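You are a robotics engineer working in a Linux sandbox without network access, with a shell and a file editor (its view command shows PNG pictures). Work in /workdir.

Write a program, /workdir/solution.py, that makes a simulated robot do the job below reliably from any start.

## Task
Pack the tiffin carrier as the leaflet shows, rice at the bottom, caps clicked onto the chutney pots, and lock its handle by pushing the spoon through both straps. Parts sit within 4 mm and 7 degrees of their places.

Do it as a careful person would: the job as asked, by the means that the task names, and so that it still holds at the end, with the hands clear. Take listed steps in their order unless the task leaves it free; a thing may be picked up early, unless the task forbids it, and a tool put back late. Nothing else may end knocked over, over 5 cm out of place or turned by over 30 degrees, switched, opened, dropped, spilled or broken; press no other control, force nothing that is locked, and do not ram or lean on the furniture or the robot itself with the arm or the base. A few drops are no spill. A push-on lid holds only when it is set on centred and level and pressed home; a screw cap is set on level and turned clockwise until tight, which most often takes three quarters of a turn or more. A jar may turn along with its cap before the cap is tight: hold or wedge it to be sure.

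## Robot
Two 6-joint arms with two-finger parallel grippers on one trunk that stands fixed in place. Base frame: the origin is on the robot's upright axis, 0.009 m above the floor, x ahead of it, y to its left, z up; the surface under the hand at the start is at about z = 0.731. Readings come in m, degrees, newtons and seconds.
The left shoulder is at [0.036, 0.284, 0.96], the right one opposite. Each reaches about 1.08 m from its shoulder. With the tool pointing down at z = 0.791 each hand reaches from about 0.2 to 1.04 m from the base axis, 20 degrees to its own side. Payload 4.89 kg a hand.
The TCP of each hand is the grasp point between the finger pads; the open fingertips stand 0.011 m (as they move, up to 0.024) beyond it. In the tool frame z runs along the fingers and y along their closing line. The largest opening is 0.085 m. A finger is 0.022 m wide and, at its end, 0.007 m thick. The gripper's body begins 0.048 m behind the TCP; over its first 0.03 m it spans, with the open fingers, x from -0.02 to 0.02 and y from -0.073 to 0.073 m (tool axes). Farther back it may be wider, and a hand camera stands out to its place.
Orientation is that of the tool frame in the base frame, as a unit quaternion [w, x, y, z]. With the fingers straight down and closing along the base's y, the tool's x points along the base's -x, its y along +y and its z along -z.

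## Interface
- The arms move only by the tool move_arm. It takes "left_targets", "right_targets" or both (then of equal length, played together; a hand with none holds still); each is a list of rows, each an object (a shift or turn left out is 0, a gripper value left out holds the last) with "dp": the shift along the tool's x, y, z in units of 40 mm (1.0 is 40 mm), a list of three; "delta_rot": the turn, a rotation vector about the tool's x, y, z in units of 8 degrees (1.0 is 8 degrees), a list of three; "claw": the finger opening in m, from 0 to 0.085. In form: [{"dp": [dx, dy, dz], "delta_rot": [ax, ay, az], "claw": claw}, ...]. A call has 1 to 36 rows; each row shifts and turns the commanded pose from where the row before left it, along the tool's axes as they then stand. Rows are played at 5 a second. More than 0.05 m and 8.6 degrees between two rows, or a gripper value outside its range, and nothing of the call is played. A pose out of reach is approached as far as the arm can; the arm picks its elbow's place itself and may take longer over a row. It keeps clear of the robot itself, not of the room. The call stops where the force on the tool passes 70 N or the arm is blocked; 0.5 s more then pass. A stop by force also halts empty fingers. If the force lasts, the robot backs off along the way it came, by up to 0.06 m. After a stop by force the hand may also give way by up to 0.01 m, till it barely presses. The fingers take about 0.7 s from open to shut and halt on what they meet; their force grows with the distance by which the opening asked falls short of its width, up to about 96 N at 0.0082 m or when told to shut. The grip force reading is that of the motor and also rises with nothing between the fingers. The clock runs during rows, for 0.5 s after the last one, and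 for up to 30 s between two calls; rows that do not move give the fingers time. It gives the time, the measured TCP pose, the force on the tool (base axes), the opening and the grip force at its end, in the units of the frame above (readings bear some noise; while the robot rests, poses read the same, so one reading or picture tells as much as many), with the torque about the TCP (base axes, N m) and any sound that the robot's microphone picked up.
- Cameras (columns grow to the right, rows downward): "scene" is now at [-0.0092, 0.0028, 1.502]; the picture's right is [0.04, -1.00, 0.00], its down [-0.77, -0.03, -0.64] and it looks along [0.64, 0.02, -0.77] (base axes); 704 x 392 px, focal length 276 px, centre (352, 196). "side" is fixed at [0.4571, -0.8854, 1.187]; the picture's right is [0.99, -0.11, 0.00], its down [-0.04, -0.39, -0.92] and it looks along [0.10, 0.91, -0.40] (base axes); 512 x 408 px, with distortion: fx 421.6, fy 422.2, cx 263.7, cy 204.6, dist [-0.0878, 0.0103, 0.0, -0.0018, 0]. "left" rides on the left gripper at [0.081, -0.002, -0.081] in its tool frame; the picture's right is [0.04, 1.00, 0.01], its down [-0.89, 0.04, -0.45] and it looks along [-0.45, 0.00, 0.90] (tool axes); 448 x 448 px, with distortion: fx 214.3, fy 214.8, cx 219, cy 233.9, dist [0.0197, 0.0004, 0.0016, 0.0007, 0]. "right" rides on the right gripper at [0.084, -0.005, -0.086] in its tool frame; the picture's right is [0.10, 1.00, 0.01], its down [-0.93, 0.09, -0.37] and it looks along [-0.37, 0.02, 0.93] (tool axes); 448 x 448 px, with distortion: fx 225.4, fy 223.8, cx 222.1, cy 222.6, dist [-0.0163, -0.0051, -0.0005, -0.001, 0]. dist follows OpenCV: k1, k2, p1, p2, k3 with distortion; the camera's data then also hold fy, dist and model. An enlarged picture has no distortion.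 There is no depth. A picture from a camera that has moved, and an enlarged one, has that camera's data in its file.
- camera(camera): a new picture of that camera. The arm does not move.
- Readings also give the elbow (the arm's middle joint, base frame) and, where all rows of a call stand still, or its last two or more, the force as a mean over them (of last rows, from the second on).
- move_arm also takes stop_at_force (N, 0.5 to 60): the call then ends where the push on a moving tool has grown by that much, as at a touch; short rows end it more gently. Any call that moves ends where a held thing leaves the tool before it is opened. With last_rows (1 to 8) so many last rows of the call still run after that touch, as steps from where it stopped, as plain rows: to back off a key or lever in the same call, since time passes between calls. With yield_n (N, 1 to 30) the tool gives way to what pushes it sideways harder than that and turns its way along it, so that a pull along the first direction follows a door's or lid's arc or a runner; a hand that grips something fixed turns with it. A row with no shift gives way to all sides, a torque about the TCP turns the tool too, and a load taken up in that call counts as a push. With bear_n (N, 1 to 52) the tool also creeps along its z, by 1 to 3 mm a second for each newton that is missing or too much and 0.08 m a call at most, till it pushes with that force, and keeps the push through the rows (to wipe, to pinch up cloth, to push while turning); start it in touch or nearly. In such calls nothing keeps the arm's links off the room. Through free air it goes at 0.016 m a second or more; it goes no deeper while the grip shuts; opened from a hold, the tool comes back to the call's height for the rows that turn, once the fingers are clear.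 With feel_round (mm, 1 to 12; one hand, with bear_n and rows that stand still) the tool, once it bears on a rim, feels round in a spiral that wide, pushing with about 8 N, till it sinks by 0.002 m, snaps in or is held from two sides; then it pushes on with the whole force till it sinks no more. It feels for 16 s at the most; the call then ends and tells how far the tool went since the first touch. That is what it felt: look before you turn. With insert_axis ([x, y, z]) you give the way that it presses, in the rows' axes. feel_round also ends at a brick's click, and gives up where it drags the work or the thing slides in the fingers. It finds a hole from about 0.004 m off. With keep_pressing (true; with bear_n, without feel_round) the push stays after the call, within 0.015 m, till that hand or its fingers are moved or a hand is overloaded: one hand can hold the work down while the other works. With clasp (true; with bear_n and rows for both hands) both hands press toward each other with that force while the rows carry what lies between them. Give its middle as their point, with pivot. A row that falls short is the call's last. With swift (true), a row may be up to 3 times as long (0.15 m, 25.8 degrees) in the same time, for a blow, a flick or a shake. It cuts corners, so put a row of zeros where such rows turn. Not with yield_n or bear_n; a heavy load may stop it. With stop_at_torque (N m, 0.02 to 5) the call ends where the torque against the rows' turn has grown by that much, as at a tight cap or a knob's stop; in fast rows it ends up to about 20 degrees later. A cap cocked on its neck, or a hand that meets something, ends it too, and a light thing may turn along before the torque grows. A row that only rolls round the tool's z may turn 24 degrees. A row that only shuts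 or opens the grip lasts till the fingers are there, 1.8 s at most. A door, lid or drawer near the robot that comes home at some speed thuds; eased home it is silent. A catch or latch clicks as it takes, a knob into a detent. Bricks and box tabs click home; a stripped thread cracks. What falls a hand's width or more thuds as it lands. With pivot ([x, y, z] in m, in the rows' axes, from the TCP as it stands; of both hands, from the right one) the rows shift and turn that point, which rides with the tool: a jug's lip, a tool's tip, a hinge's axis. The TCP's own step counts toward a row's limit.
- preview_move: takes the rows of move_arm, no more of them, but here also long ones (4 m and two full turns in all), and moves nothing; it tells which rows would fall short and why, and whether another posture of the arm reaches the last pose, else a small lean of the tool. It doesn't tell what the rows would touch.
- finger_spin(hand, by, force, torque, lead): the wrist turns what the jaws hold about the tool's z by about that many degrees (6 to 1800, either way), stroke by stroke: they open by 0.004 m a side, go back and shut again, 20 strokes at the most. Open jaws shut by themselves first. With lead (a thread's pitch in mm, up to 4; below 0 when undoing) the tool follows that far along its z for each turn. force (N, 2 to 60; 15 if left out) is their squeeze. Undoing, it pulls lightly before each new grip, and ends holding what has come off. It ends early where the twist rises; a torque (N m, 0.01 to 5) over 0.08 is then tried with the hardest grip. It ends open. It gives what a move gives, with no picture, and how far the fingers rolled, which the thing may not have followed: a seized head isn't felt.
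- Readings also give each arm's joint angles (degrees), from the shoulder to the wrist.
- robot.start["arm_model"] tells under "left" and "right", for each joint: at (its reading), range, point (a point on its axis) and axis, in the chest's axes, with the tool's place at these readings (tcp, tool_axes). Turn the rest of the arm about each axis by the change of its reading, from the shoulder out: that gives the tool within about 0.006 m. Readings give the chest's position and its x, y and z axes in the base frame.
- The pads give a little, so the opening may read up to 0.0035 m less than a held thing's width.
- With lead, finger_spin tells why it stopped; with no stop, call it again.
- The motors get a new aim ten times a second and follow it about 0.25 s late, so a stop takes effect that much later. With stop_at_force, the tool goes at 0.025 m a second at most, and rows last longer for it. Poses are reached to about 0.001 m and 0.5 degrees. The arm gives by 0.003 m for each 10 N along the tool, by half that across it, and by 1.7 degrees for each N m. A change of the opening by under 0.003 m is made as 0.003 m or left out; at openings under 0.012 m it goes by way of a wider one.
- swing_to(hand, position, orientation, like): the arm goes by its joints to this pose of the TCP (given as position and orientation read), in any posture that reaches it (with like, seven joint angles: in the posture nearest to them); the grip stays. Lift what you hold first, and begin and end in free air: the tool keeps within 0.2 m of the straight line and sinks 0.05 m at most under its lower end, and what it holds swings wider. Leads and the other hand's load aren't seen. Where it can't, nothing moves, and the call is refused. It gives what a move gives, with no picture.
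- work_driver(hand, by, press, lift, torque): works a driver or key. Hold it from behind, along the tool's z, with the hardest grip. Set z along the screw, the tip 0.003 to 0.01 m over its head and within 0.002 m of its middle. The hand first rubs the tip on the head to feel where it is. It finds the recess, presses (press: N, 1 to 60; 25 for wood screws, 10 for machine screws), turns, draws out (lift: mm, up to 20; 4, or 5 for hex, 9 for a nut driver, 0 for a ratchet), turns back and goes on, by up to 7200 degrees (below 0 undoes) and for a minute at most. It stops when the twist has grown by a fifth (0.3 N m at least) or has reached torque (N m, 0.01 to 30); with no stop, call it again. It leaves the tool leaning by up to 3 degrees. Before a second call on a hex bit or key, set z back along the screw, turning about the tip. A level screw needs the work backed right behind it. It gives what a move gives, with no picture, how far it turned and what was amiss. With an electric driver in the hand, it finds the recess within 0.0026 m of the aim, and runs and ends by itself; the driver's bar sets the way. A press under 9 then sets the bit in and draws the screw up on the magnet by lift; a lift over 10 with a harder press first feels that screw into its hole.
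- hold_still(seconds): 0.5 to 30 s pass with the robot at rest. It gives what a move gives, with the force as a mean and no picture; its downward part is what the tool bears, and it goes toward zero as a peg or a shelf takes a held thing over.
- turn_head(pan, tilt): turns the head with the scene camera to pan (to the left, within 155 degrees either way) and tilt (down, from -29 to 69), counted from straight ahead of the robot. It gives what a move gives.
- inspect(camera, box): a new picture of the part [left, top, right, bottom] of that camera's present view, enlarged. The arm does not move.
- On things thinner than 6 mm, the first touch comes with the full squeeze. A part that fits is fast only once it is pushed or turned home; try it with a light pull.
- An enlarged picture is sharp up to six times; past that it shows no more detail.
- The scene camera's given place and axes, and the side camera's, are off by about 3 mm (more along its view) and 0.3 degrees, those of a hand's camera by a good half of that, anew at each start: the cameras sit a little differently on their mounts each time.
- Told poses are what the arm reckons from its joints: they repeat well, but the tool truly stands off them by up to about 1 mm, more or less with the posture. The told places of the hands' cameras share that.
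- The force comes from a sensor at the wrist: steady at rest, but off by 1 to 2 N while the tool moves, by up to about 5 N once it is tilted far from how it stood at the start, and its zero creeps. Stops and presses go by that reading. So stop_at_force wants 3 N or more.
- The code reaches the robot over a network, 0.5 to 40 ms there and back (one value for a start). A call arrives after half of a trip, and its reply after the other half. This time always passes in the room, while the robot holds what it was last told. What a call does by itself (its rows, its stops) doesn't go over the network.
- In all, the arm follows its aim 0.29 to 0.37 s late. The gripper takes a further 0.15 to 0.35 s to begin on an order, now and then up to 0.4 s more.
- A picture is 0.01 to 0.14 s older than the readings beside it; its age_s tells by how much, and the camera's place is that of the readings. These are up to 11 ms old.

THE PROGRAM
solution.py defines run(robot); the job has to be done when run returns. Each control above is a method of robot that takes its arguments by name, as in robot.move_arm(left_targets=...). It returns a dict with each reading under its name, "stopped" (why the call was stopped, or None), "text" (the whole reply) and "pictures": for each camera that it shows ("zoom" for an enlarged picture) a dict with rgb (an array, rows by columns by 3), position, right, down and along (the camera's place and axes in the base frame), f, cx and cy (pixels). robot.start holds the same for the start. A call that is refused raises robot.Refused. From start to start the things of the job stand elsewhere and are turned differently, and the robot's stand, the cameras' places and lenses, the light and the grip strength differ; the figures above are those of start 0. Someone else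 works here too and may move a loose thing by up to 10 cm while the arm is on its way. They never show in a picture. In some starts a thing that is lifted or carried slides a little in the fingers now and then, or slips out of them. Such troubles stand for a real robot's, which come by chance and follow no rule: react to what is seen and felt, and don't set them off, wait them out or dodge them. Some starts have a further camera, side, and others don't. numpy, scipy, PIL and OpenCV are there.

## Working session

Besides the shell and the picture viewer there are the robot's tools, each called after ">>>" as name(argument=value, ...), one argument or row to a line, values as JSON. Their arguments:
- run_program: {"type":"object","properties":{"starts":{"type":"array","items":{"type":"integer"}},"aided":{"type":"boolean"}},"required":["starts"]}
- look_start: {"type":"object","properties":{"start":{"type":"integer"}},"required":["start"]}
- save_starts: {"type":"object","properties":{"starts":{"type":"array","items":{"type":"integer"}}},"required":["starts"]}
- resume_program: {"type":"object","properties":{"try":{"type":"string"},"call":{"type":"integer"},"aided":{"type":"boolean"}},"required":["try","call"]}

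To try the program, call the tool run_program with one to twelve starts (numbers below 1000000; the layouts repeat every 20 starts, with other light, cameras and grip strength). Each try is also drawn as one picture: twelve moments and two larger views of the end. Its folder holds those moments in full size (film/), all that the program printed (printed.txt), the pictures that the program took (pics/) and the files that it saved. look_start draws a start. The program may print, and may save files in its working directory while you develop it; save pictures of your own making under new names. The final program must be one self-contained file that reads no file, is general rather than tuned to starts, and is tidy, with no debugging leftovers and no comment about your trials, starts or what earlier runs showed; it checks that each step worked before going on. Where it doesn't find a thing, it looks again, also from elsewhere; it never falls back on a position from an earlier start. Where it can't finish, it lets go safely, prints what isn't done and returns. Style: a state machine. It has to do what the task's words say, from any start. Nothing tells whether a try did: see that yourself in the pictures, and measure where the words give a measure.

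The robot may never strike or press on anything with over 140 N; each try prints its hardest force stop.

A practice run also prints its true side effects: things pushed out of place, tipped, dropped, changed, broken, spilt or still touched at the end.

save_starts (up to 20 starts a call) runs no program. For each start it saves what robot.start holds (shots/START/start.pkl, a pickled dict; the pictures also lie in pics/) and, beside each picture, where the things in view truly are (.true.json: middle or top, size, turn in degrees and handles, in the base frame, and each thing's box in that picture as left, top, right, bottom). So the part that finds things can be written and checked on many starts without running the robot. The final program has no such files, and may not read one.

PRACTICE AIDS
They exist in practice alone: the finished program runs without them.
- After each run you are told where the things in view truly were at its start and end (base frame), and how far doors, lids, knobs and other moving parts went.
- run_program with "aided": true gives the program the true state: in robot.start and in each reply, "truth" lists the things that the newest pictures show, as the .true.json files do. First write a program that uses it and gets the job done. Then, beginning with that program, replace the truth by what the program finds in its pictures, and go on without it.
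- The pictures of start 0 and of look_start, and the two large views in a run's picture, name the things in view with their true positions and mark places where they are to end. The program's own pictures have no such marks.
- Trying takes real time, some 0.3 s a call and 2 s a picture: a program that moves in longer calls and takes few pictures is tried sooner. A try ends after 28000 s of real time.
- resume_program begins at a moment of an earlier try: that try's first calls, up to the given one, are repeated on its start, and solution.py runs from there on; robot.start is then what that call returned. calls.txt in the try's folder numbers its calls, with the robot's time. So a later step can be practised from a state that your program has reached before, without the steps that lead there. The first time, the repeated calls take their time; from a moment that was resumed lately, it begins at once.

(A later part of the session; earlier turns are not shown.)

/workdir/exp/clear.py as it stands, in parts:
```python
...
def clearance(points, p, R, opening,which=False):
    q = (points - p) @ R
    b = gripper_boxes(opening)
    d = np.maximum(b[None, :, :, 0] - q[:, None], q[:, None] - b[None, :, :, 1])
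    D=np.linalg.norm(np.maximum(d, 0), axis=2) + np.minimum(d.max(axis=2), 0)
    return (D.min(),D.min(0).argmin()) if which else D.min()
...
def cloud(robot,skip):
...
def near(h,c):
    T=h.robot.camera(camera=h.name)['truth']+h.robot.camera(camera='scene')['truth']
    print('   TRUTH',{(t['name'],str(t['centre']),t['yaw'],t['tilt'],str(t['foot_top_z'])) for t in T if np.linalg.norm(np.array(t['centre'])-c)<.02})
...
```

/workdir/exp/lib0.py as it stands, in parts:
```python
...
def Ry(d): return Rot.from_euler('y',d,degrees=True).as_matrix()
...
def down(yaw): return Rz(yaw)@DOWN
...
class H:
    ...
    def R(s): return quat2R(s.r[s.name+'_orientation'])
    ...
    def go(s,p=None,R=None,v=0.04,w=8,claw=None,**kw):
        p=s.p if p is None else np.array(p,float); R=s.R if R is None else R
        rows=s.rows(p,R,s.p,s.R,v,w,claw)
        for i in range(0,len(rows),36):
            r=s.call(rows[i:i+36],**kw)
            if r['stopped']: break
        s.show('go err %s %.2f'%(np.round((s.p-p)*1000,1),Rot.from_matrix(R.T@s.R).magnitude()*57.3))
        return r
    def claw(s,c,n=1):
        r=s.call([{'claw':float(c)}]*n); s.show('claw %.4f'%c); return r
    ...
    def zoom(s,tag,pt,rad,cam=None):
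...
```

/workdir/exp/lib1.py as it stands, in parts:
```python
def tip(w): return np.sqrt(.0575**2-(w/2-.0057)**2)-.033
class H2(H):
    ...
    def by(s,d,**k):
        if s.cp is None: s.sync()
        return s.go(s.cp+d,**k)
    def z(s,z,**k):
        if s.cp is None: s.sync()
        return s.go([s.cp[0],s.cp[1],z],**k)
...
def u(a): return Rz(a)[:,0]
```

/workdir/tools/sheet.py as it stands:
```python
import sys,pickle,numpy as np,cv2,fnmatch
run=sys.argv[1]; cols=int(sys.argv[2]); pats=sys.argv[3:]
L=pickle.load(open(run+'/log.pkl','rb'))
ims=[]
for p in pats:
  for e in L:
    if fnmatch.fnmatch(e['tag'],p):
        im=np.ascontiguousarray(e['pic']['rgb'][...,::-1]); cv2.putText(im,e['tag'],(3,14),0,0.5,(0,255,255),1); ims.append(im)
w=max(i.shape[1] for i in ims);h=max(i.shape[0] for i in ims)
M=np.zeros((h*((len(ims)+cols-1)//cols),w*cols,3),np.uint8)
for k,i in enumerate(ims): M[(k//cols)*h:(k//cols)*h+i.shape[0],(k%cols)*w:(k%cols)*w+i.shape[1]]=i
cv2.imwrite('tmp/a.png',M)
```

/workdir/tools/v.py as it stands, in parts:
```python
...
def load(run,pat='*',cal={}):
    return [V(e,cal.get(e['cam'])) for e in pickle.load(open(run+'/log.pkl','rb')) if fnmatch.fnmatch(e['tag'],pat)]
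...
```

```bash
cd /workdir && cat exp/lib1.py exp/clear.py tmp/ba.py
```

```text
def tip(w): return np.sqrt(.0575**2-(w/2-.0057)**2)-.033
class H2(H):
    cp=None
    def sync(s): s.cp,s.cR=s.p,s.R
    def go(s,p=None,R=None,v=0.04,w=8,claw=None,still=2,tag='',**kw):
        if s.cp is None: s.sync()
        p=s.cp if p is None else np.array(p,float); R=s.cR if R is None else R
        rows=s.rows(p,R,s.cp,s.cR,v,w,claw)+[{}]*still
        for i in range(0,len(rows),36):
            r=s.call(rows[i:i+36],**kw)
            if r['stopped']: break
        s.show('go %s err %s %.2f'%(tag,np.round((s.p-p)*1000,1),Rot.from_matrix(R.T@s.R).magnitude()*57.3))
        s.cp,s.cR=p,R
        if r['stopped']: s.cp=s.p
        return r
    def by(s,d,**k):
        if s.cp is None: s.sync()
        return s.go(s.cp+d,**k)
    def z(s,z,**k):
        if s.cp is None: s.sync()
        return s.go([s.cp[0],s.cp[1],z],**k)
    def rest(s,n=3): r=s.call([{}]*n); s.show('rest'); return r
    def T(s,name):
        r=s.robot.camera(camera='scene')
        print('   TRUTH',[(t['centre'],t['yaw'],t['tilt'],t['foot_top_z']) for t in tr(r,name)])
def setup(robot):
    st={'r':robot.start}
    if 'left_position' not in robot.start: st['r']=robot.hold_still(seconds=0.5)
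    return H2(robot,'left',st),H2(robot,'right',st)
FY=92.1
FC={'left':np.array([.6961,.0315,.7452]),'right':np.array([.6953,.0313,.7451])}
def u(a): return Rz(a)[:,0]
def gripper_boxes(opening):
    h = opening / 2 * 1000
    t = tip(opening) * 1000
    side = [(-11, 11, h, h + 7.5, t - 38, t), (-7.5, 7.5, h + 7.5, h + 12, t - 38, t - 6), (-7.5, 7.5, h + 7.5, h + 14, t - 38, t - 9),
            (-13, 13, h + 1, h + 16, t - 60, t - 38), (-7.5, 7.5, h + 14, h + 33, t - 60, t - 42),
            (-18, 18, 5, h + 12, -88, t - 60), (-6, 6, h + 12, (h + 33 + 70) / 2+2, -58, t - 60), (-6, 6, 20, 71, -86, -55)]
    boxes = side + [(a, b, -d, -c, e, f) for a, b, c, d, e, f in side]
    boxes += [(-13, 13, -43, 43, -110, -50), (-38, 38, -22, 22, -240, -99), (-22, 22, -38, 38, -240, -99), (-31,31,-31,31,-240,-99),
              (-55, -30, -17, 17, -123, -81), (62, 104, -19, 19, -120, -79), (35, 75, -8, 8, -128, -101)]
    return np.array(boxes, float).reshape(-1, 3, 2) / 1000
def clearance(points, p, R, opening,which=False):
    q = (points - p) @ R
    b = gripper_boxes(opening)
    d = np.maximum(b[None, :, :, 0] - q[:, None], q[:, None] - b[None, :, :, 1])
    D=np.linalg.norm(np.maximum(d, 0), axis=2) + np.minimum(d.max(axis=2), 0)
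    return (D.min(),D.min(0).argmin()) if which else D.min()
def strap_points():
    return np.array([[sg*r,y,z] for sg in(1,-1) for r in(.0662,.069) for z in np.arange(0,.1695,.003) for y in np.linspace(-1,1,7)*min(.0083,.0035+(.1693-z)*.6)])
def wall_points(z):
    a=np.radians(np.arange(0,360,2)); return np.vstack([np.c_[.0618*np.cos(a),.0618*np.sin(a),0*a+z-d] for d in (0,.01,.02,.03)])
def cloud(robot,skip):
    T=robot.camera(camera='scene')['truth']; P=[strap_points()@Rz(FY).T+FC['right']]
    a=np.radians(np.arange(0,360,6))
    for t in T:
        c=np.array(t['centre'])
        if np.linalg.norm(c[:2]-skip[:2])<.01: continue
        if 'handle' in t['name'] or 'spoon' in t['name']:
            P.append(np.array([[x*t['size'][0],y*t['size'][1],t['size'][2]/2] for x in np.linspace(-.5,.5,40) for y in(-.5,0,.5)])@Rz(t['yaw']).T+c)
        else: P.append(np.c_[np.cos(a)*t['size'][1]/2,np.sin(a)*t['size'][1]/2,0*a+t['size'][2]/2]+c)
    P.append(np.array([[x,.392,.742] for x in np.arange(.46,.56,.004)]+[[.772,y,.742] for y in np.arange(.3,.4,.004)]))
    return np.vstack(P)
def choose(robot,c,tipz,w,tilt,yaws):
    P=cloud(robot,c); best=None
    for y in yaws:
        R=down(y)@Ry(tilt); p=np.array([c[0],c[1],c[2]+tipz+.005])-R[:,2]*(tip(w)-.005)
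        d=min(clearance(P,p+[0,0,dz],R,w+.010) for dz in(0,.03,.06)); s=min(d,.012)-abs(y)*1e-6
        if best is None or s>best[0]: best=(s,y,p,R)
    print('yaw',best[:2]); return best[2:]
def near(h,c):
    T=h.robot.camera(camera=h.name)['truth']+h.robot.camera(camera='scene')['truth']
    print('   TRUTH',{(t['name'],str(t['centre']),t['yaw'],t['tilt'],str(t['foot_top_z'])) for t in T if np.linalg.norm(np.array(t['centre'])-c)<.02})
def small(robot,h,c,W,sq,name,tipz,tilt,off,floor,yaw,drop,press=0,yaws=range(-90,91,10)):
    c=np.array(c); print('----',name)
    p,Rr=choose(robot,c,tipz,W,tilt,yaws)
    h.go([p[0],p[1],.99],Rr,claw=W+.010,still=0)
    h.go(p+[0,0,.03],still=0); h.go(p,v=.005,stop_at_force=4)
    h.claw(W-sq/1000+.0035); h.claw(W-sq/1000)
    loc=Rr.T@(c-p)
    h.z(.99,v=.02,still=0)
    R2=down(yaw)@Ry(tilt); t=FC[h.name]+Rz(FY)@np.array([off[0],off[1],0])+[-.0012,-.0002,0]; t[2]=floor; q=t-R2@loc
    a=q-R2[:,2]*.13*(tilt>0)*.5; a[2]=q[2]+.13
    h.go([a[0],a[1],.99],R2,v=.03,still=0); h.zoom(name+'_over',t+[0,0,.05],.08)
    b=q-R2[:,2]*.025; b[2]=q[2]+.05
    h.go(b,v=.02); h.zoom(name+'_near',t+[0,0,.04],.06)
    h.go(q+[0,0,.014],v=.004,stop_at_force=4)
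    h.go(q+[0,0,drop],v=.001,stop_at_force=press or 4); h.zoom(name+'_in',t+[0,0,.02],.06); near(h,t+[0,0,.01])
    h.claw(W+.003); h.go(b,v=.005,stop_at_force=4); h.go([a[0],a[1],.99]); near(h,t+[0,0,.01]); h.zoom(name+'_done',t+[0,0,.05],.08)
import sys; sys.path.insert(0,'tools')
from v import *
from scipy.optimize import least_squares
cal={}
def norm(im):
    g=im.astype('f4'); g=g-cv2.GaussianBlur(g,(0,0),8); g=cv2.GaussianBlur(g,(0,0),1); g/=np.sqrt(cv2.GaussianBlur(g*g,(0,0),15))+1; return np.clip(128+40*g,0,255).astype('u1')
for hand in ('left','right'):
    vs=load('runs/004_start0',f'cal_{hand}_*')
    c=np.array([0.543,0.198,0.775]); ppm=3
    ims=[norm(cv2.cvtColor(v.rect(c,[1,0,0],[0,1,0],(-65,65),(-65,65),ppm,0),cv2.COLOR_BGR2GRAY)) for v in vs]
    mask=np.zeros_like(ims[0]); cv2.circle(mask,(195,195),150,255,-1)
    p0=cv2.goodFeaturesToTrack(ims[0],120,0.01,15,mask=mask)
    obs=[];good=np.ones(len(p0),bool)
    for v,im in zip(vs,ims):
        sh,_=cv2.phaseCorrelate(ims[0].astype('f4'),im.astype('f4'),cv2.createHanningWindow(im.shape,cv2.CV_32F))
        p1,st,err=cv2.calcOpticalFlowPyrLK(ims[0],im,p0,(p0+np.float32(sh)).copy(),winSize=(21,21),maxLevel=1,flags=cv2.OPTFLOW_USE_INITIAL_FLOW)
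        good&=(st[:,0]>0)&(err[:,0]<16)
        X=np.c_[(p1[:,0]/ppm-65)/1000,np.zeros(len(p1))]+c
        obs.append(v.proj(X))
    obs=np.array(obs)[:,good]; print(good.sum())
    for n in (6,):
      def res(x,ret=False):
        A=0;b=0;Ms=[]
        for v,o in zip(vs,obs):
            v.setcal(x); d=v.ray(o); M=np.eye(3)-d[:,:,None]*d[:,None,:]; A=A+M; b=b+M@v.t; Ms.append(M)
        X=np.linalg.solve(A,b[...,None])[...,0]
        r=np.array([np.einsum('nij,nj->ni',M,X-v.t) for M,v in zip(Ms,vs)])*1000
        if ret: return X,r
        m=r.mean(1,keepdims=True)
        return np.r_[(r-m).ravel()/0.15,m.ravel()/0.25,x/np.array([.002]*3+[.003]*3+[.01,.005,.01])[:n]]
      s=least_squares(res,np.zeros(n),x_scale=1e-3); X,r=res(s.x,True)
      print(hand,(s.x*1000).round(2),'sd',(np.sqrt(np.diag(np.linalg.inv(s.jac.T@s.jac)))*1000).round(1), 'mean',r.mean(1).std().round(3),'sd',r.std(1).mean().round(4),X.mean(0))
      if n==6: cal[hand]=s.x
pickle.dump(cal,open('tmp/cal0.pkl','wb'))
```

```bash
cd /workdir && cat exp/lib0.py exp/e2.py exp/e3.py exp/e7.py
```

```text
import time, pickle
import numpy as np
import cv2
from scipy.spatial.transform import Rotation as Rot

def quat2R(q): return Rot.from_quat([q[1],q[2],q[3],q[0]]).as_matrix()
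def Rz(d): return Rot.from_euler('z',d,degrees=True).as_matrix()
def Ry(d): return Rot.from_euler('y',d,degrees=True).as_matrix()
def Rx(d): return Rot.from_euler('x',d,degrees=True).as_matrix()
DOWN=np.diag([-1.,1,-1])
def down(yaw): return Rz(yaw)@DOWN
np.set_printoptions(precision=4,suppress=True,linewidth=200)
LOG=[]
class H:
    def __init__(s,robot,name,st):
        s.robot,s.name,s.st=robot,name,st
    @property
    def r(s): return s.st['r']
    @property
    def p(s): return np.array(s.r[s.name+'_position'])
    @property
    def R(s): return quat2R(s.r[s.name+'_orientation'])
    def rows(s,p,R,p0,R0,v=0.04,w=8,claw=None):
        rv=Rot.from_matrix(R0.T@R).as_rotvec(degrees=True)
        n=max(1,int(np.ceil(max(np.linalg.norm(p-p0)/v,np.linalg.norm(rv)/w))))
        out=[];Rc=R0
        for i in range(n):
            row={'dp':list(map(float,Rc.T@(p-p0)/n/0.04)),'delta_rot':list(map(float,rv/n/8))}
            if claw is not None: row['claw']=claw
            out.append(row); Rc=Rc@Rot.from_rotvec(rv/n,degrees=True).as_matrix()
        return out
    def call(s,rows,**kw):
        t=time.time()
        r=s.robot.move_arm(**{s.name+'_targets':rows},**kw); s.st['r']=r
        s.dt=time.time()-t
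        return r
    def go(s,p=None,R=None,v=0.04,w=8,claw=None,**kw):
        p=s.p if p is None else np.array(p,float); R=s.R if R is None else R
        rows=s.rows(p,R,s.p,s.R,v,w,claw)
        for i in range(0,len(rows),36):
            r=s.call(rows[i:i+36],**kw)
            if r['stopped']: break
        s.show('go err %s %.2f'%(np.round((s.p-p)*1000,1),Rot.from_matrix(R.T@s.R).magnitude()*57.3))
        return r
    def claw(s,c,n=1):
        r=s.call([{'claw':float(c)}]*n); s.show('claw %.4f'%c); return r
    def show(s,tag):
        r=s.r;n=s.name
        extra=[l for l in r['text'].split('\n') if not l.startswith(('time_s','left_','right_','chest','head pan','left joints allow','right joints allow'))]
        print(f"[{r['time_s']:.1f}] {n[0]} {tag} p={r[n+'_position']} F={r[n+'_force']} T={r[n+'_torque']} w={r[n+'_gripper_width']} g={r[n+'_grip_force']} {[e[:150] for e in extra] or ''}")
    def pic(s,tag,cam=None):
        cam=cam or s.name
        r=s.robot.camera(camera=cam); P=r['pictures'][cam]
        LOG.append(dict(tag=tag,pic=P,hand=s.name,cam=cam,p=s.p,R=s.R,truth=r.get('truth'),w=s.r[s.name+'_gripper_width'])); return r
    def zoom(s,tag,pt,rad,cam=None):
        cam=cam or s.name
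        P=s.robot.start['pictures'][cam] if cam in s.robot.start['pictures'] else None
        if 'cam'+cam not in s.st:
            r=s.robot.camera(camera=cam); P=r['pictures'][cam]
            A=np.array([P['right'],P['down'],P['along']]).T
            if cam in('left','right'):
                Rh=quat2R(s.r[cam+'_orientation']); ph=np.array(s.r[cam+'_position'])
            else: Rh=np.eye(3);ph=np.zeros(3)
            s.st['cam'+cam]=(Rh.T@A,Rh.T@(P['position']-ph),P['f'],P['cx'],P['cy'],P['rgb'].shape)
        A,t,f,cx,cy,shape=s.st['cam'+cam]
        if cam in('left','right'):
            Rh=quat2R(s.r[cam+'_orientation']); ph=np.array(s.r[cam+'_position']); A=Rh@A; t=Rh@t+ph
        q=A.T@(np.array(pt)-t); u=f*q[0]/q[2]+cx; v=f*q[1]/q[2]+cy; h=max(f*rad/q[2],shape[0]/12)
        h=min(h,shape[0]/2)
        u=np.clip(u,h,shape[1]-h); v=np.clip(v,h,shape[0]-h)
        r=s.robot.inspect(camera=cam,box=[int(round(x)) for x in (u-h,v-h,u+h,v+h)])
        LOG.append(dict(tag=tag,pic=r['pictures']['zoom'],hand=s.name,cam=cam,p=s.p,R=s.R,truth=r.get('truth'),w=s.r[s.name+'_gripper_width'])); return r
def setup(robot):
    st={'r':robot.start}
    return H(robot,'left',st),H(robot,'right',st)
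def save():
    pickle.dump(LOG,open('log.pkl','wb'))
def tr(r,name):
    return [t for t in r.get('truth',[]) if name in t['name']]
def run(robot):
    try: main(robot,*setup(robot))
    finally: save()
def aim(h,pt,R,dist,direction=(-0.2,0,0.98)):
    cam=np.array([0.082,0,-0.083]); d=np.array(direction)/np.linalg.norm(direction)
    h.go(np.array(pt)-R@(cam+d*dist),R); h.call([{}]*2)
def main(robot,L,R):
    rice=np.array([0.543,0.198,0.775])
    for h,park in ((L,[0.5,0.45,1.05]),(R,[0.5,-0.35,1.05])):
        for k,(yaw,ty,tx,d) in enumerate([(0,0,0,0.28),(0,30,0,0.28),(0,-20,0,0.30),(0,0,25,0.3),(0,0,-25,0.3),(70,0,0,0.28),(-70,0,0,0.28),(-120 if h is L else 120,0,0,0.28),(0,0,0,0.2)]):
            if k==8: aim(h,rice,down(0),0.28)
            aim(h,rice,down(yaw)@Ry(ty)@Rx(tx),d)
            h.zoom(f'cal_{h.name}_{k}',rice,0.075)
        h.go(h.p+[0,0,0.1])
        fr=np.array([0.70,0.01,0.745])
        for k,(yaw,off) in enumerate([(0,[0.0,0,0.24]),(0,[0.08,0,0.24]),(40,[0,0,0.24]),(-40,[0,0,0.24])]):
            h.go(fr+off,down(yaw)); h.call([{}]*2)
            h.zoom(f'fr_{h.name}_{k}_base',fr,0.085)
            h.zoom(f'fr_{h.name}_{k}_a',fr+[0,0.067,0.17],0.02)
            h.zoom(f'fr_{h.name}_{k}_b',fr+[0,-0.067,0.17],0.02)
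        h.go(park,down(0))
    R.go([0.76,-0.06,1.0],down(0)); R.call([{}]*2)
    R.zoom('leaf1',[0.87,-0.10,0.78],0.07); R.zoom('leaf2',[0.87,0.03,0.78],0.06)
    R.go([0.5,-0.35,1.05],down(0))
    L.go([0.55,0.2,1.0],down(0),claw=0.05)
    R.go([0.55,-0.15,1.12],down(90)@Ry(-90)); R.call([{}]*2)
    R.zoom('grip1',L.p+[-0.03,0,0.06],0.1); LOG[-1]['other']=(L.p,L.R)
    L.go(R=down(-90)); L.call([{}]*2)
    R.zoom('grip2',L.p+[0,0,0.06],0.1); LOG[-1]['other']=(L.p,L.R)
    R.zoom('grip3',L.p+[0.04,0,0.02],0.05); LOG[-1]['other']=(L.p,L.R)
    L.claw(0.003)
    R.zoom('grip4',L.p+[0,0,0.06],0.1); LOG[-1]['other']=(L.p,L.R)
    L.go(R=down(0)); L.go(R=down(90),claw=0.05); L.call([{}]*2)
    R.zoom('grip5',L.p+[0,0,0.06],0.1); LOG[-1]['other']=(L.p,L.R)
def tin(h,c,yaw,a,tool,depth,level,name):
    # a: grip azimuth, tool: tool yaw
    c=np.array(c); g=c+u(a)*.0628; zg=c[2]-depth+tip(0)
    h.go([g[0],g[1],1.0],down(tool),claw=0.014)
    h.z(zg+0.03); h.z(zg,v=0.005,stop_at_force=4)
    h.claw(0.0); h.rest()
    h.by([0,0,0.01],v=0.003); h.T(name); h.pic(name+'_held0')
    h.z(.93+.047-depth+tip(0),v=0.02); h.T(name)
    d=(FY-yaw+90)%180-90
    t=FC[h.name]+u(a+d)*.0628
    h.go([t[0],t[1],h.cp[2]],down(tool+d),v=0.02,w=5); h.T(name); h.pic(name+'_over')
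    h.zoom(name+'_overz',FC[h.name]+[0,0,.23],0.09)
    h.zoom(name+'_scene',FC[h.name]+[0,0,.2],0.06,cam='scene')
    h.zoom(name+'_side',FC[h.name]+[0,0,.2],0.06,cam='side')
    zs=.7451+.047*(level+1)-depth+tip(0)
    h.z(zs+0.005,v=0.005,stop_at_force=6); h.T(name)
    h.z(zs-0.008,v=0.001,stop_at_force=8); h.rest(); h.T(name)
    h.claw(0.014); h.rest(); h.T(name)
    h.z(1.0); h.T(name); h.zoom(name+'_done',FC[h.name]+[0,0,.05],0.09)
def main(robot,L,R):
    tin(L,[.5438,.1986,.7888],90,180,-90,.012,0,'rice')
    L.go([.55,.35,1.0],down(0))
    tin(R,[.547,-.185,.7888],28,118,28,.02,1,'quart')
    R.go([.55,-.35,1.0],down(0))
FY=93
def main(robot,L,R):
    h=R
    h.go([.695,.032,.99],down(FY-90),claw=.058); h.z(.888+tip(.046),v=.004,stop_at_force=4); h.claw(.049); h.claw(.043); h.by([0,0,.012]); near(h,np.array([.695,.031,.897]))
    h.by([.002,.004,0]);h.by([0,0,-.02],v=.001,stop_at_force=6); h.claw(.056); h.z(1.0); near(h,np.array([.695,.031,.887]))
    print('---- handle')
    c=np.array([.579,.012,.742+.048])+Rz(112)@[-.0002,-.0005,0]; Rr=down(112+180)@Ry(45); d=tip(.016)-.009
    Rr=down(-68)@Ry(45)
    p=c-Rr[:,2]*d; print('clear',clearance(cloud(robot,c),p,Rr,.028))
    h.go(p+[0,0,.2],Rr,claw=.028); h.z(p[2]+.05); h.zoom('h_pre',c-[0,0,.04],.09)
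    h.go(p,v=.005,stop_at_force=4); h.claw(.018); h.claw(.008); near(h,c-[0,0,.02]); h.zoom('h_grip',c-[0,0,.04],.09)
    f=np.array([.6962,.033,0]); R2=down(FY-180)@Ry(45); q=f+[0,0,.935+.048]-R2[:,2]*d
    h.z(q[2]); h.go(q,R2); h.pic('h_over'); h.zoom('h_overz',f+[0,0,.935],.09); near(h,f+[0,0,.963])
    h.by([0,0,-.017]); h.zoom('h_a',f+[0,0,.92]+u(FY)*.0676,.02)
    L.go([.56,.17,1.0],down(-40)@Ry(-15)); L.zoom('h_L',f+[0,0,.92],.09)
    h.by([0,0,-.03],v=.001,stop_at_force=5); h.rest(); near(h,f+[0,0,.925])
    h.claw(.03); h.z(1.03); near(h,f+[0,0,.925]); h.zoom('h_done',f+[0,0,.9],.09); near(h,f+[0,0,.829])
    L.go([.55,.35,1.0],down(0))
    print('---- spoon')
    c=np.array([.511,.021,.755])-u(92.2)*.078
    h.go([c[0],c[1],1.0],down(0),claw=.04); h.go(R=down(92.2)); h.z(.83); h.zoom('s_pre',c+u(92)*.07,.11)
    h.z(.749+tip(.029),v=.005,stop_at_force=4); h.claw(.031); h.claw(.023); near(h,np.array([.511,.021,.755])); h.pic('s_grip')
    h.by([0,0,.02],v=.005); near(h,np.array([.511,.021,.775])); h.rest(10); near(h,np.array([.511,.021,.775]))
    z=.749+tip(.029)+.9-.7555
    h.z(z); t=f-u(FY)*(.08+.177); h.go([t[0],t[1],z],down(FY),v=.02); h.pic('s_over'); h.zoom('s_tip',f-u(FY)*.075+[0,0,.9],.02); h.T('spoon')
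    L.go([.60,-.03,1.0],down(-30)@Ry(-10)); L.zoom('s_L',f-u(FY)*.075+[0,0,.9],.02)
    h.zoom('s_scene',f-u(FY)*.075+[0,0,.9],.02,cam='scene')
```

View /workdir/start0/pics/000_scene.png

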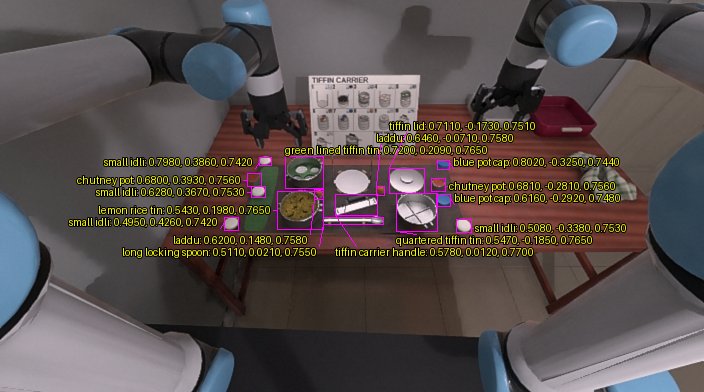

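```bash
cd /workdir && ls runs/* shots/0 shots/0/pics pics; python3 -c "
import json
for t in json.load(open('shots/3/pics/000_scene.true.json')): print(t)
" | cut -c1-330
```

```text
pics:

runs/002_start0:
calls.txt
film
film.png
pics
printed.txt
solution.py

runs/003_start0:
calls.txt
film
film.png
log.pkl
pics
printed.txt
solution.py

runs/004_start0:
calls.txt
film
film.png
log.pkl
pics
printed.txt
solution.py

runs/005_start0:
calls.txt
film
film.png
log.pkl
pics
printed.txt
solution.py

runs/006_start0:
calls.txt
film
film.png
log.pkl
pics
printed.txt
solution.py

runs/007_start0:
calls.txt
film
film.png
log.pkl
pics
printed.txt
solution.py

runs/008_start0:
calls.txt
film
film.png
log.pkl
pics
printed.txt
solution.py

runs/009_start0:
calls.txt
film
film.png
log.pkl
pics
printed.txt
solution.py

runs/010_start0:
calls.txt
film
film.png
log.pkl
pics
printed.txt
solution.py

runs/011_start0:
calls.txt
film
film.png
log.pkl
pics
printed.txt
solution.py

shots/0:
pics
start.pkl

shots/0/pics:
000_left.json
000_left.png
000_left.true.json
000_right.json
000_right.png
000_right.true.json
000_scene.json
000_scene.png
000_scene.true.json
000_side.json
000_side.png
000_side.true.json
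time_s
things
```

```bash
cd /workdir && python3 -c "
import json,pickle
for t in json.load(open('shots/3/pics/000_scene.true.json'))['things']: print(t)
for r in range(3,12):
    L=pickle.load(open('runs/%03d_start0/log.pkl'%r,'rb')); print(r,[e['tag'] for e in L])
" | cut -c1-900; python3 tools/sheet.py runs/011_start0 4 '*'
```

```text
{'name': 'lemon rice tin', 'centre': [0.48, 0.201, 0.774], 'size': [0.151, 0.129, 0.047], 'yaw': -151.0, 'tilt': 0, 'foot_top_z': [0.75, 0.797], 'box': [277, 192, 319, 232]}
{'name': 'quartered tiffin tin', 'centre': [0.641, 0.242, 0.774], 'size': [0.151, 0.129, 0.047], 'yaw': -109.0, 'tilt': 0, 'foot_top_z': [0.75, 0.797], 'box': [274, 157, 315, 192]}
{'name': 'green lined tiffin tin', 'centre': [0.511, -0.198, 0.774], 'size': [0.151, 0.129, 0.047], 'yaw': 35.0, 'tilt': 0, 'foot_top_z': [0.75, 0.797], 'box': [401, 188, 444, 228]}
{'name': 'small idli', 'centre': [0.659, -0.3, 0.761], 'size': [0.046, 0.046, 0.022], 'yaw': 7.0, 'tilt': 0, 'foot_top_z': [0.75, 0.772], 'box': [438, 172, 452, 183]}
{'name': 'small idli', 'centre': [0.467, 0.422, 0.749], 'size': [0.046, 0.046, 0.022], 'yaw': 99.0, 'tilt': 0, 'foot_top_z': [0.738, 0.76], 'box': [225, 211, 240, 223]}
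{'name': 'small idli', 'centre': [0.584, 0.422, 0.754], 'size': [0.046, 0.046, 0.022], 'yaw': 77.0, 'tilt': 24, 'foot_top_z': [0.732, 0.776], 'box': [237, 183, 249, 195]}
{'name': 'small idli', 'centre': [0.727, 0.39, 0.749], 'size': [0.046, 0.046, 0.022], 'yaw': 34.0, 'tilt': 0, 'foot_top_z': [0.738, 0.76], 'box': [256, 156, 268, 166]}
{'name': 'chutney pot', 'centre': [0.461, -0.324, 0.764], 'size': [0.044, 0.044, 0.027], 'yaw': 85.0, 'tilt': 0, 'foot_top_z': [0.75, 0.777], 'box': [455, 216, 472, 232]}
{'name': 'laddu', 'centre': [0.56, 0.111, 0.766], 'size': [0.033, 0.033, 0.032], 'yaw': 169.0, 'tilt': 0, 'foot_top_z': [0.75, 0.782], 'box': [324, 190, 334, 200]}
{'name': 'chutney pot', 'centre': [0.406, 0.358, 0.764], 'size': [0.044, 0.044, 0.027], 'yaw': 147.0, 'tilt': 0, 'foot_top_z': [0.75, 0.777], 'box': [237, 223, 254, 239]}
{'name': 'laddu', 'centre': [0.397, 0.034, 0.755], 'size': [0.033, 0.033, 0.032], 'yaw': -111.0, 'tilt': 0, 'foot_top_z': [0.739, 0.771], 'box': [344, 234, 354, 245]}
{'name': 'tiffin lid', 'centre': [0.673, -0.174, 0.759], 'size': [0.129, 0.129, 0.018], 'yaw': 82.0, 'tilt': 0, 'foot_top_z': [0.75, 0.768], 'box': [392, 162, 427, 189]}
{'name': 'tiffin carrier handle', 'centre': [0.508, 0.005, 0.778], 'size': [0.149, 0.027, 0.056], 'yaw': -89.0, 'tilt': 0, 'foot_top_z': [0.75, 0.806], 'box': [337, 199, 382, 215]}
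{'name': 'long locking spoon', 'centre': [0.462, 0.012, 0.763], 'size': [0.201, 0.029, 0.006], 'yaw': -87.0, 'tilt': 0, 'foot_top_z': [0.76, 0.766], 'box': [325, 216, 388, 224]}
{'name': 'blue pot cap', 'centre': [0.574, -0.293, 0.756], 'size': [0.05, 0.05, 0.011], 'yaw': 33.0, 'tilt': 0, 'foot_top_z': [0.75, 0.761], 'box': [439, 191, 454, 204]}
{'name': 'blue pot cap', 'centre': [0.797, -0.379, 0.744], 'size': [0.05, 0.05, 0.011], 'yaw': -91.0, 'tilt': 0, 'foot_top_z': [0.738, 0.75], 'box': [451, 150, 465, 160]}
3 ['a', 'a', 'b', 'b_lid', 'b_pot', 'b_cap', 'b_strap', 'c', 'c_strap', 'c_strap2', 'c_base', 'c_laddu', 'c_handle', 'd', 'd_quart', 'd_idli', 'd_lid', 'e', 'e_handle', 'e_spoon', 'e_spoon_tip', 'e_spoon_bowl', 'claw0.06', 'claw0.047', 'claw0.03', 'claw0.012', 'claw0', 'f', 'f_green', 'g', 'g_rice', 'g_green', 'g_side', 'g_scene']
4 ['cal_left_0', 'cal_left_1', 'cal_left_2', 'cal_left_3', 'cal_left_4', 'cal_left_5', 'cal_left_6', 'cal_left_7', 'cal_left_8', 'fr_left_0_base', 'fr_left_0_a', 'fr_left_0_b', 'fr_left_1_base', 'fr_left_1_a', 'fr_left_1_b', 'fr_left_2_base', 'fr_left_2_a', 'fr_left_2_b', 'fr_left_3_base', 'fr_left_3_a', 'fr_left_3_b', 'cal_right_0', 'cal_right_1', 'cal_right_2', 'cal_right_3', 'cal_right_4', 'cal_right_5', 'cal_right_6', 'cal_right_7', 'cal_right_8', 'fr_right_0_base', 'fr_right_0_a', 'fr_right_0_b', 'fr_right_1_base', 'fr_right_1_a', 'fr_right_1_b', 'fr_right_2_base', 'fr_right_2_a', 'fr_right_2_b', 'fr_right_3_base', 'fr_right_3_a', 'fr_right_3_b', 'leaf1', 'leaf2', 'grip1', 'grip2', 'grip3', 'grip4', 'grip5']
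5 ['rice_held0', 'rice_over', 'rice_overz', 'rice_scene', 'rice_side', 'rice_done', 'quart_held0', 'quart_over', 'quart_overz', 'quart_scene', 'quart_side', 'quart_done']
6 ['i0', 'i1', 'i_0.047', 'i_0.046', 'i_0.0455', 'i_0.045', 'i_0.044', 'l0', 'l_0.033', 'l_0.032', 'l_0.0315', 'l_0.031', 'l_0.03']
7 ['i_0.045', 'i_0.044', 'i_0.043', 'i_0.042', 'i_0.04', 'i_0.037', 'i_end', 'l0', 'l_0.032', 'l_0.031', 'l_0.03', 'l_0.029', 'l_0.027']
8 ['idli1.5_0', 'idli1.5_1', 'idli1.5_2', 'idli1.5_3', 'idli1.5_4', 'idli2.2_0', 'idli2.2_1', 'idli2.2_2', 'idli2.2_3', 'idli2.2_4', 'idli3.0_0', 'idli3.0_1', 'idli3.0_2', 'idli3.0_3', 'idli3.0_4', 'laddu1.0_0', 'laddu1.0_1', 'laddu1.0_2', 'laddu1.0_3', 'laddu1.0_4', 'idli4.0_0', 'idli4.0_1', 'idli4.0_2', 'idli4.0_3', 'idli4.0_4', 'laddu2.0_0', 'laddu2.0_1', 'laddu2.0_2', 'laddu2.0_3', 'laddu2.0_4']
9 ['idli1_over', 'idli1_near', 'idli1_in', 'idli1_done', 'idli2_over', 'idli2_near', 'idli2_in', 'idli2_done', 'idli3_over', 'idli3_near', 'idli3_in', 'idli3_done', 'idli4_over', 'idli4_near', 'idli4_in', 'idli4_done', 'green_held0', 'green_over', 'green_overz', 'green_scene', 'green_side', 'green_done', 'pot1_over', 'pot1_near', 'pot1_in', 'pot1_done', 'pot2_over', 'pot2_near', 'pot2_in', 'pot2_done', 'cap1_over', 'cap1_near', 'cap1_in', 'cap1_done']
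10 ['cap1', 'tc0', 'tc1', 'laddu1_over', 'laddu1_near', 'laddu1_in', 'laddu1_done', 'laddu2_over', 'laddu2_near', 'laddu2_in', 'laddu2_done', 'lid_over', 'lid_near', 'lid_in', 'lid_done', 'h_pre', 'h_grip', 'h_over', 'h_overz', 'h_scene', 'h_a', 'h_b', 'h_done']
11 ['h_pre', 'h_grip', 'h_over', 'h_overz', 'h_a', 'h_L', 'h_done', 's_pre', 's_grip', 's_over', 's_tip', 's_L', 's_scene']
```

View /workdir/tmp/a.png

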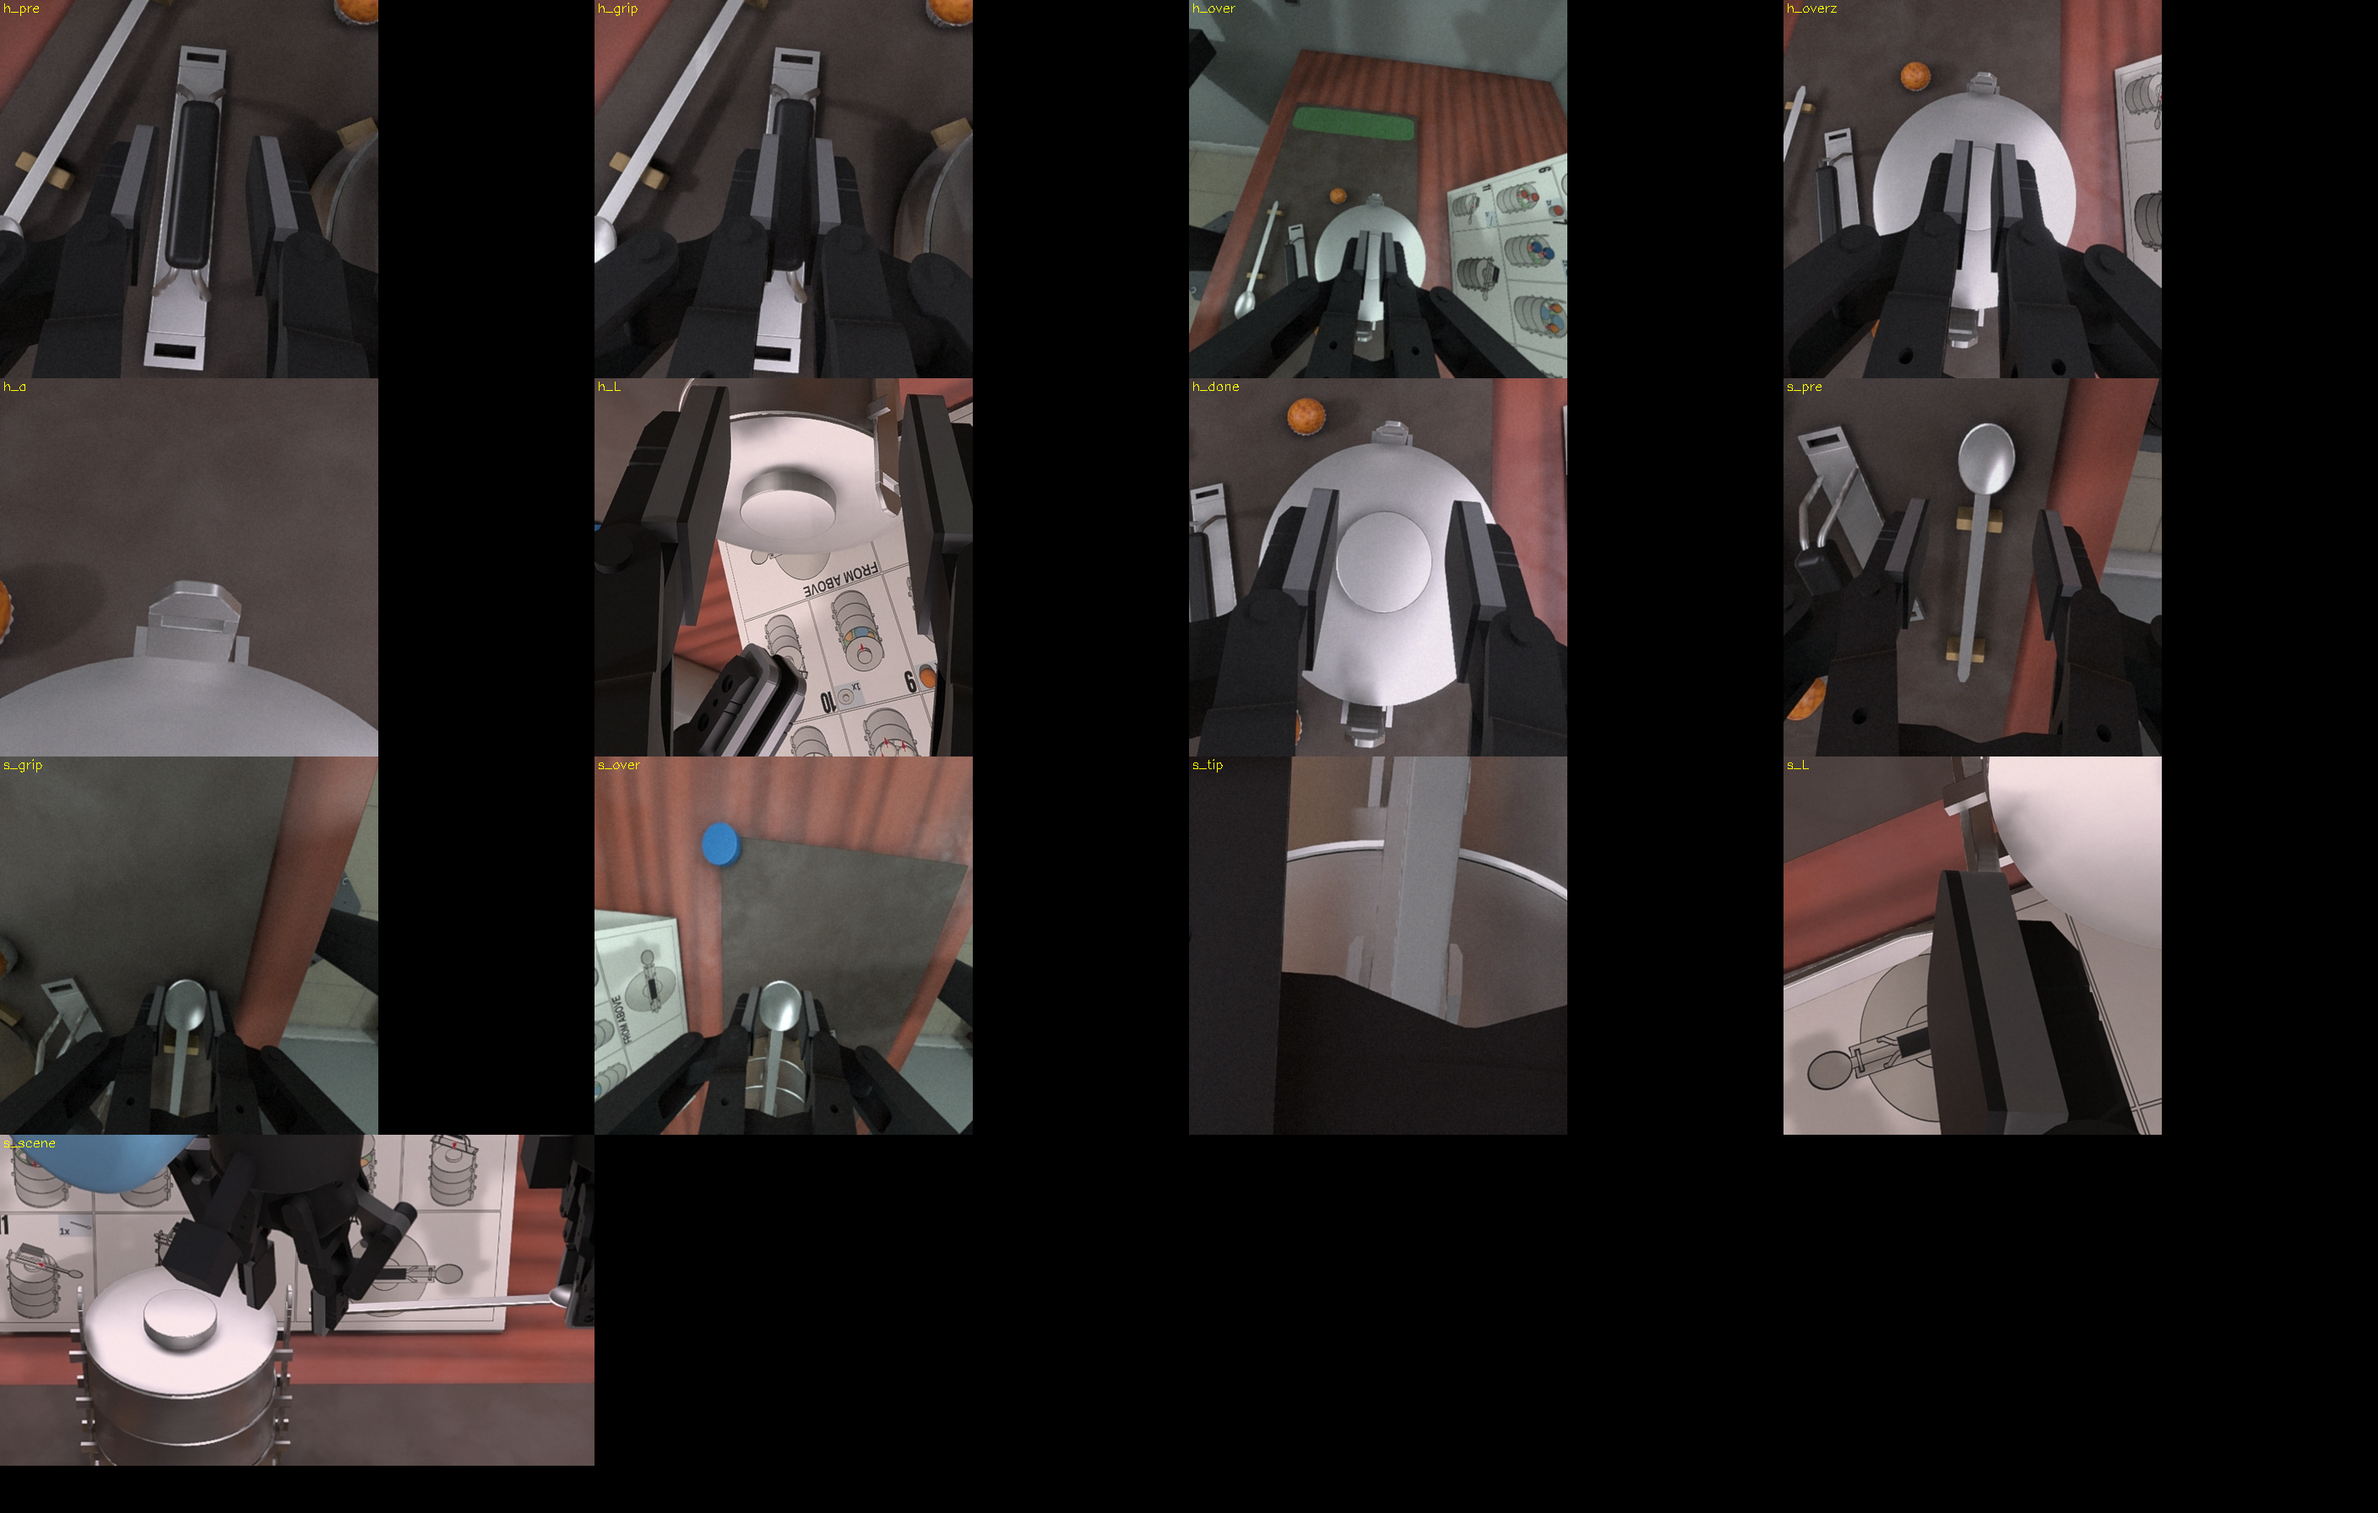

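```bash
cd /workdir && cut -c1-150 runs/011_start0/calls.txt | tail -62 | head -24; cut -c1-260 runs/011_start0/printed.txt | head -14
```

```text
390 499.7 s move_arm
391 499.8 s camera
392 499.8 s camera
393 499.8 s camera
394 503.1 s move_arm
395 504.9 s move_arm
396 504.9 s camera
397 504.9 s inspect
398 506.7 s move_arm
399 507.9 s move_arm
400 509.2 s move_arm
401 509.2 s camera
402 509.2 s camera
403 509.2 s inspect
404 511.3 s move_arm
405 512.9 s move_arm
406 512.9 s camera
407 512.9 s inspect
408 513.0 s camera
409 513.0 s camera
410 514.2 s move_arm
411 514.2 s inspect
412 516.5 s move_arm
413 516.5 s camera
[482.8] r go  err [ 0.4 -0.2  0.6] 0.29 p=[0.6954, 0.0318, 0.9906] F=[-0.1, -0.6, 0.7] T=[0.06, -0.02, -0.02] w=0.058 g=0.1 
[488.1] r go  err [0.3 0.  0.7] 0.29 p=[0.6953, 0.032, 0.9105] F=[0.0, -0.2, 0.9] T=[0.04, 0.02, -0.01] w=0.0583 g=0.1 
[489.3] r claw 0.0490 p=[0.6953, 0.0319, 0.9105] F=[0.2, -0.3, 1.1] T=[0.06, 0.05, -0.01] w=0.0493 g=0.3 
[490.7] r claw 0.0430 p=[0.6953, 0.032, 0.9106] F=[0.3, -0.4, 1.0] T=[0.06, 0.07, 0.0] w=0.0473 g=36.5 
[491.9] r go  err [ 0.1 -0.4  0.7] 0.26 p=[0.6951, 0.0316, 0.9225] F=[0.4, -0.2, -1.0] T=[0.03, 0.07, -0.04] w=0.0473 g=36.8 
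   TRUTH {('tiffin lid', '[0.695, 0.031, 0.897]', -28.0, 3, '[0.884, 0.909]')}
[493.2] r go  err [ 0.  -0.1  0.6] 0.26 p=[0.697, 0.0359, 0.9224] F=[-0.2, -1.0, -0.7] T=[0.15, -0.02, -0.02] w=0.0473 g=36.4 
[496.9] r go  err [ 0.2 -0.   9.6] 0.34 p=[0.6972, 0.036, 0.9114] F=[0.4, -0.9, 1.3] T=[0.18, 0.07, 0.0] w=0.0473 g=36.7 ["stopped in row 16 (right hand): the force on the tool changed by as much as was asked; the commanded pose now lies on the row's line, as 
[498.1] r claw 0.0560 p=[0.6971, 0.0361, 0.9115] F=[0.2, -0.3, 0.7] T=[0.05, 0.05, 0.01] w=0.0563 g=0.4 
[499.7] r go  err [0.  0.  0.3] 0.27 p=[0.6972, 0.036, 1.0003] F=[0.1, -0.7, 0.6] T=[0.08, 0.02, -0.02] w=0.0563 g=0.0 
   TRUTH {('tiffin lid', '[0.698, 0.036, 0.883]', -28.0, 0, '[0.874, 0.892]')}
---- handle
clear -0.0030214415258741495
[503.1] r go  err [-0.2 -0.3 -0.1] 0.41 p=[0.5834, 0.0016, 1.0008] F=[-2.0, -1.3, 0.6] T=[0.26, -0.24, -0.17] w=0.0284 g=0.4 
```

```bash
cd /workdir && cat > exp/e8.py <<'E'
FY=93
def main(robot,L,R):
    R.go([.55,-.3,1.02],down(0))
    h=L
    f=np.array([.6965,.033,0])
    for k,(y,t) in enumerate([(0,20),(90,45),(40,30)]):
        Rr=down(y)@Ry(t); d=np.array([-.2,0,.98])
        h.go(f+[0,0,.91]-Rr@(np.array([.082,0,-.083])+d*.22),Rr,claw=.085); h.zoom('top%d'%k,f+[0,0,.905],.09)
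        h.zoom('top%da'%k,f+[0,0,.905]+u(FY)*.0676,.02); h.zoom('top%db'%k,f+[0,0,.905]-u(FY)*.0676,.02)
    print('---- handle')
    c=np.array([.5795,.012,.742+.048]); Rr=down(112)@Ry(45); d=tip(.016)-.009
    p=c-Rr[:,2]*d; print('clear',clearance(cloud(robot,c),p,Rr,.028))
    h.go(p+[0,0,.2],Rr,claw=.028); h.z(p[2]+.05); h.zoom('h_pre',c-[0,0,.04],.09)
    h.go(p,v=.005,stop_at_force=4); h.claw(.018); h.claw(.008); near(h,c-[0,0,.02]); h.zoom('h_grip',c-[0,0,.04],.09)
    R2=down(FY)@Ry(45); q=f+[0,0,.935+.048]-R2[:,2]*d
    h.z(q[2]); h.go(q,R2); h.zoom('h_overz',f+[0,0,.935],.09); near(h,f+[0,0,.963])
    h.by([0,0,-.017]); h.zoom('h_a',f+[0,0,.92]+u(FY)*.0676,.02); h.zoom('h_b',f+[0,0,.92]-u(FY)*.0676,.02)
    h.zoom('h_scene',f+[0,0,.92],.09,cam='scene')
E
cat exp/lib0.py exp/lib1.py exp/clear.py exp/e8.py > solution.py
```

```text
(no output)
```

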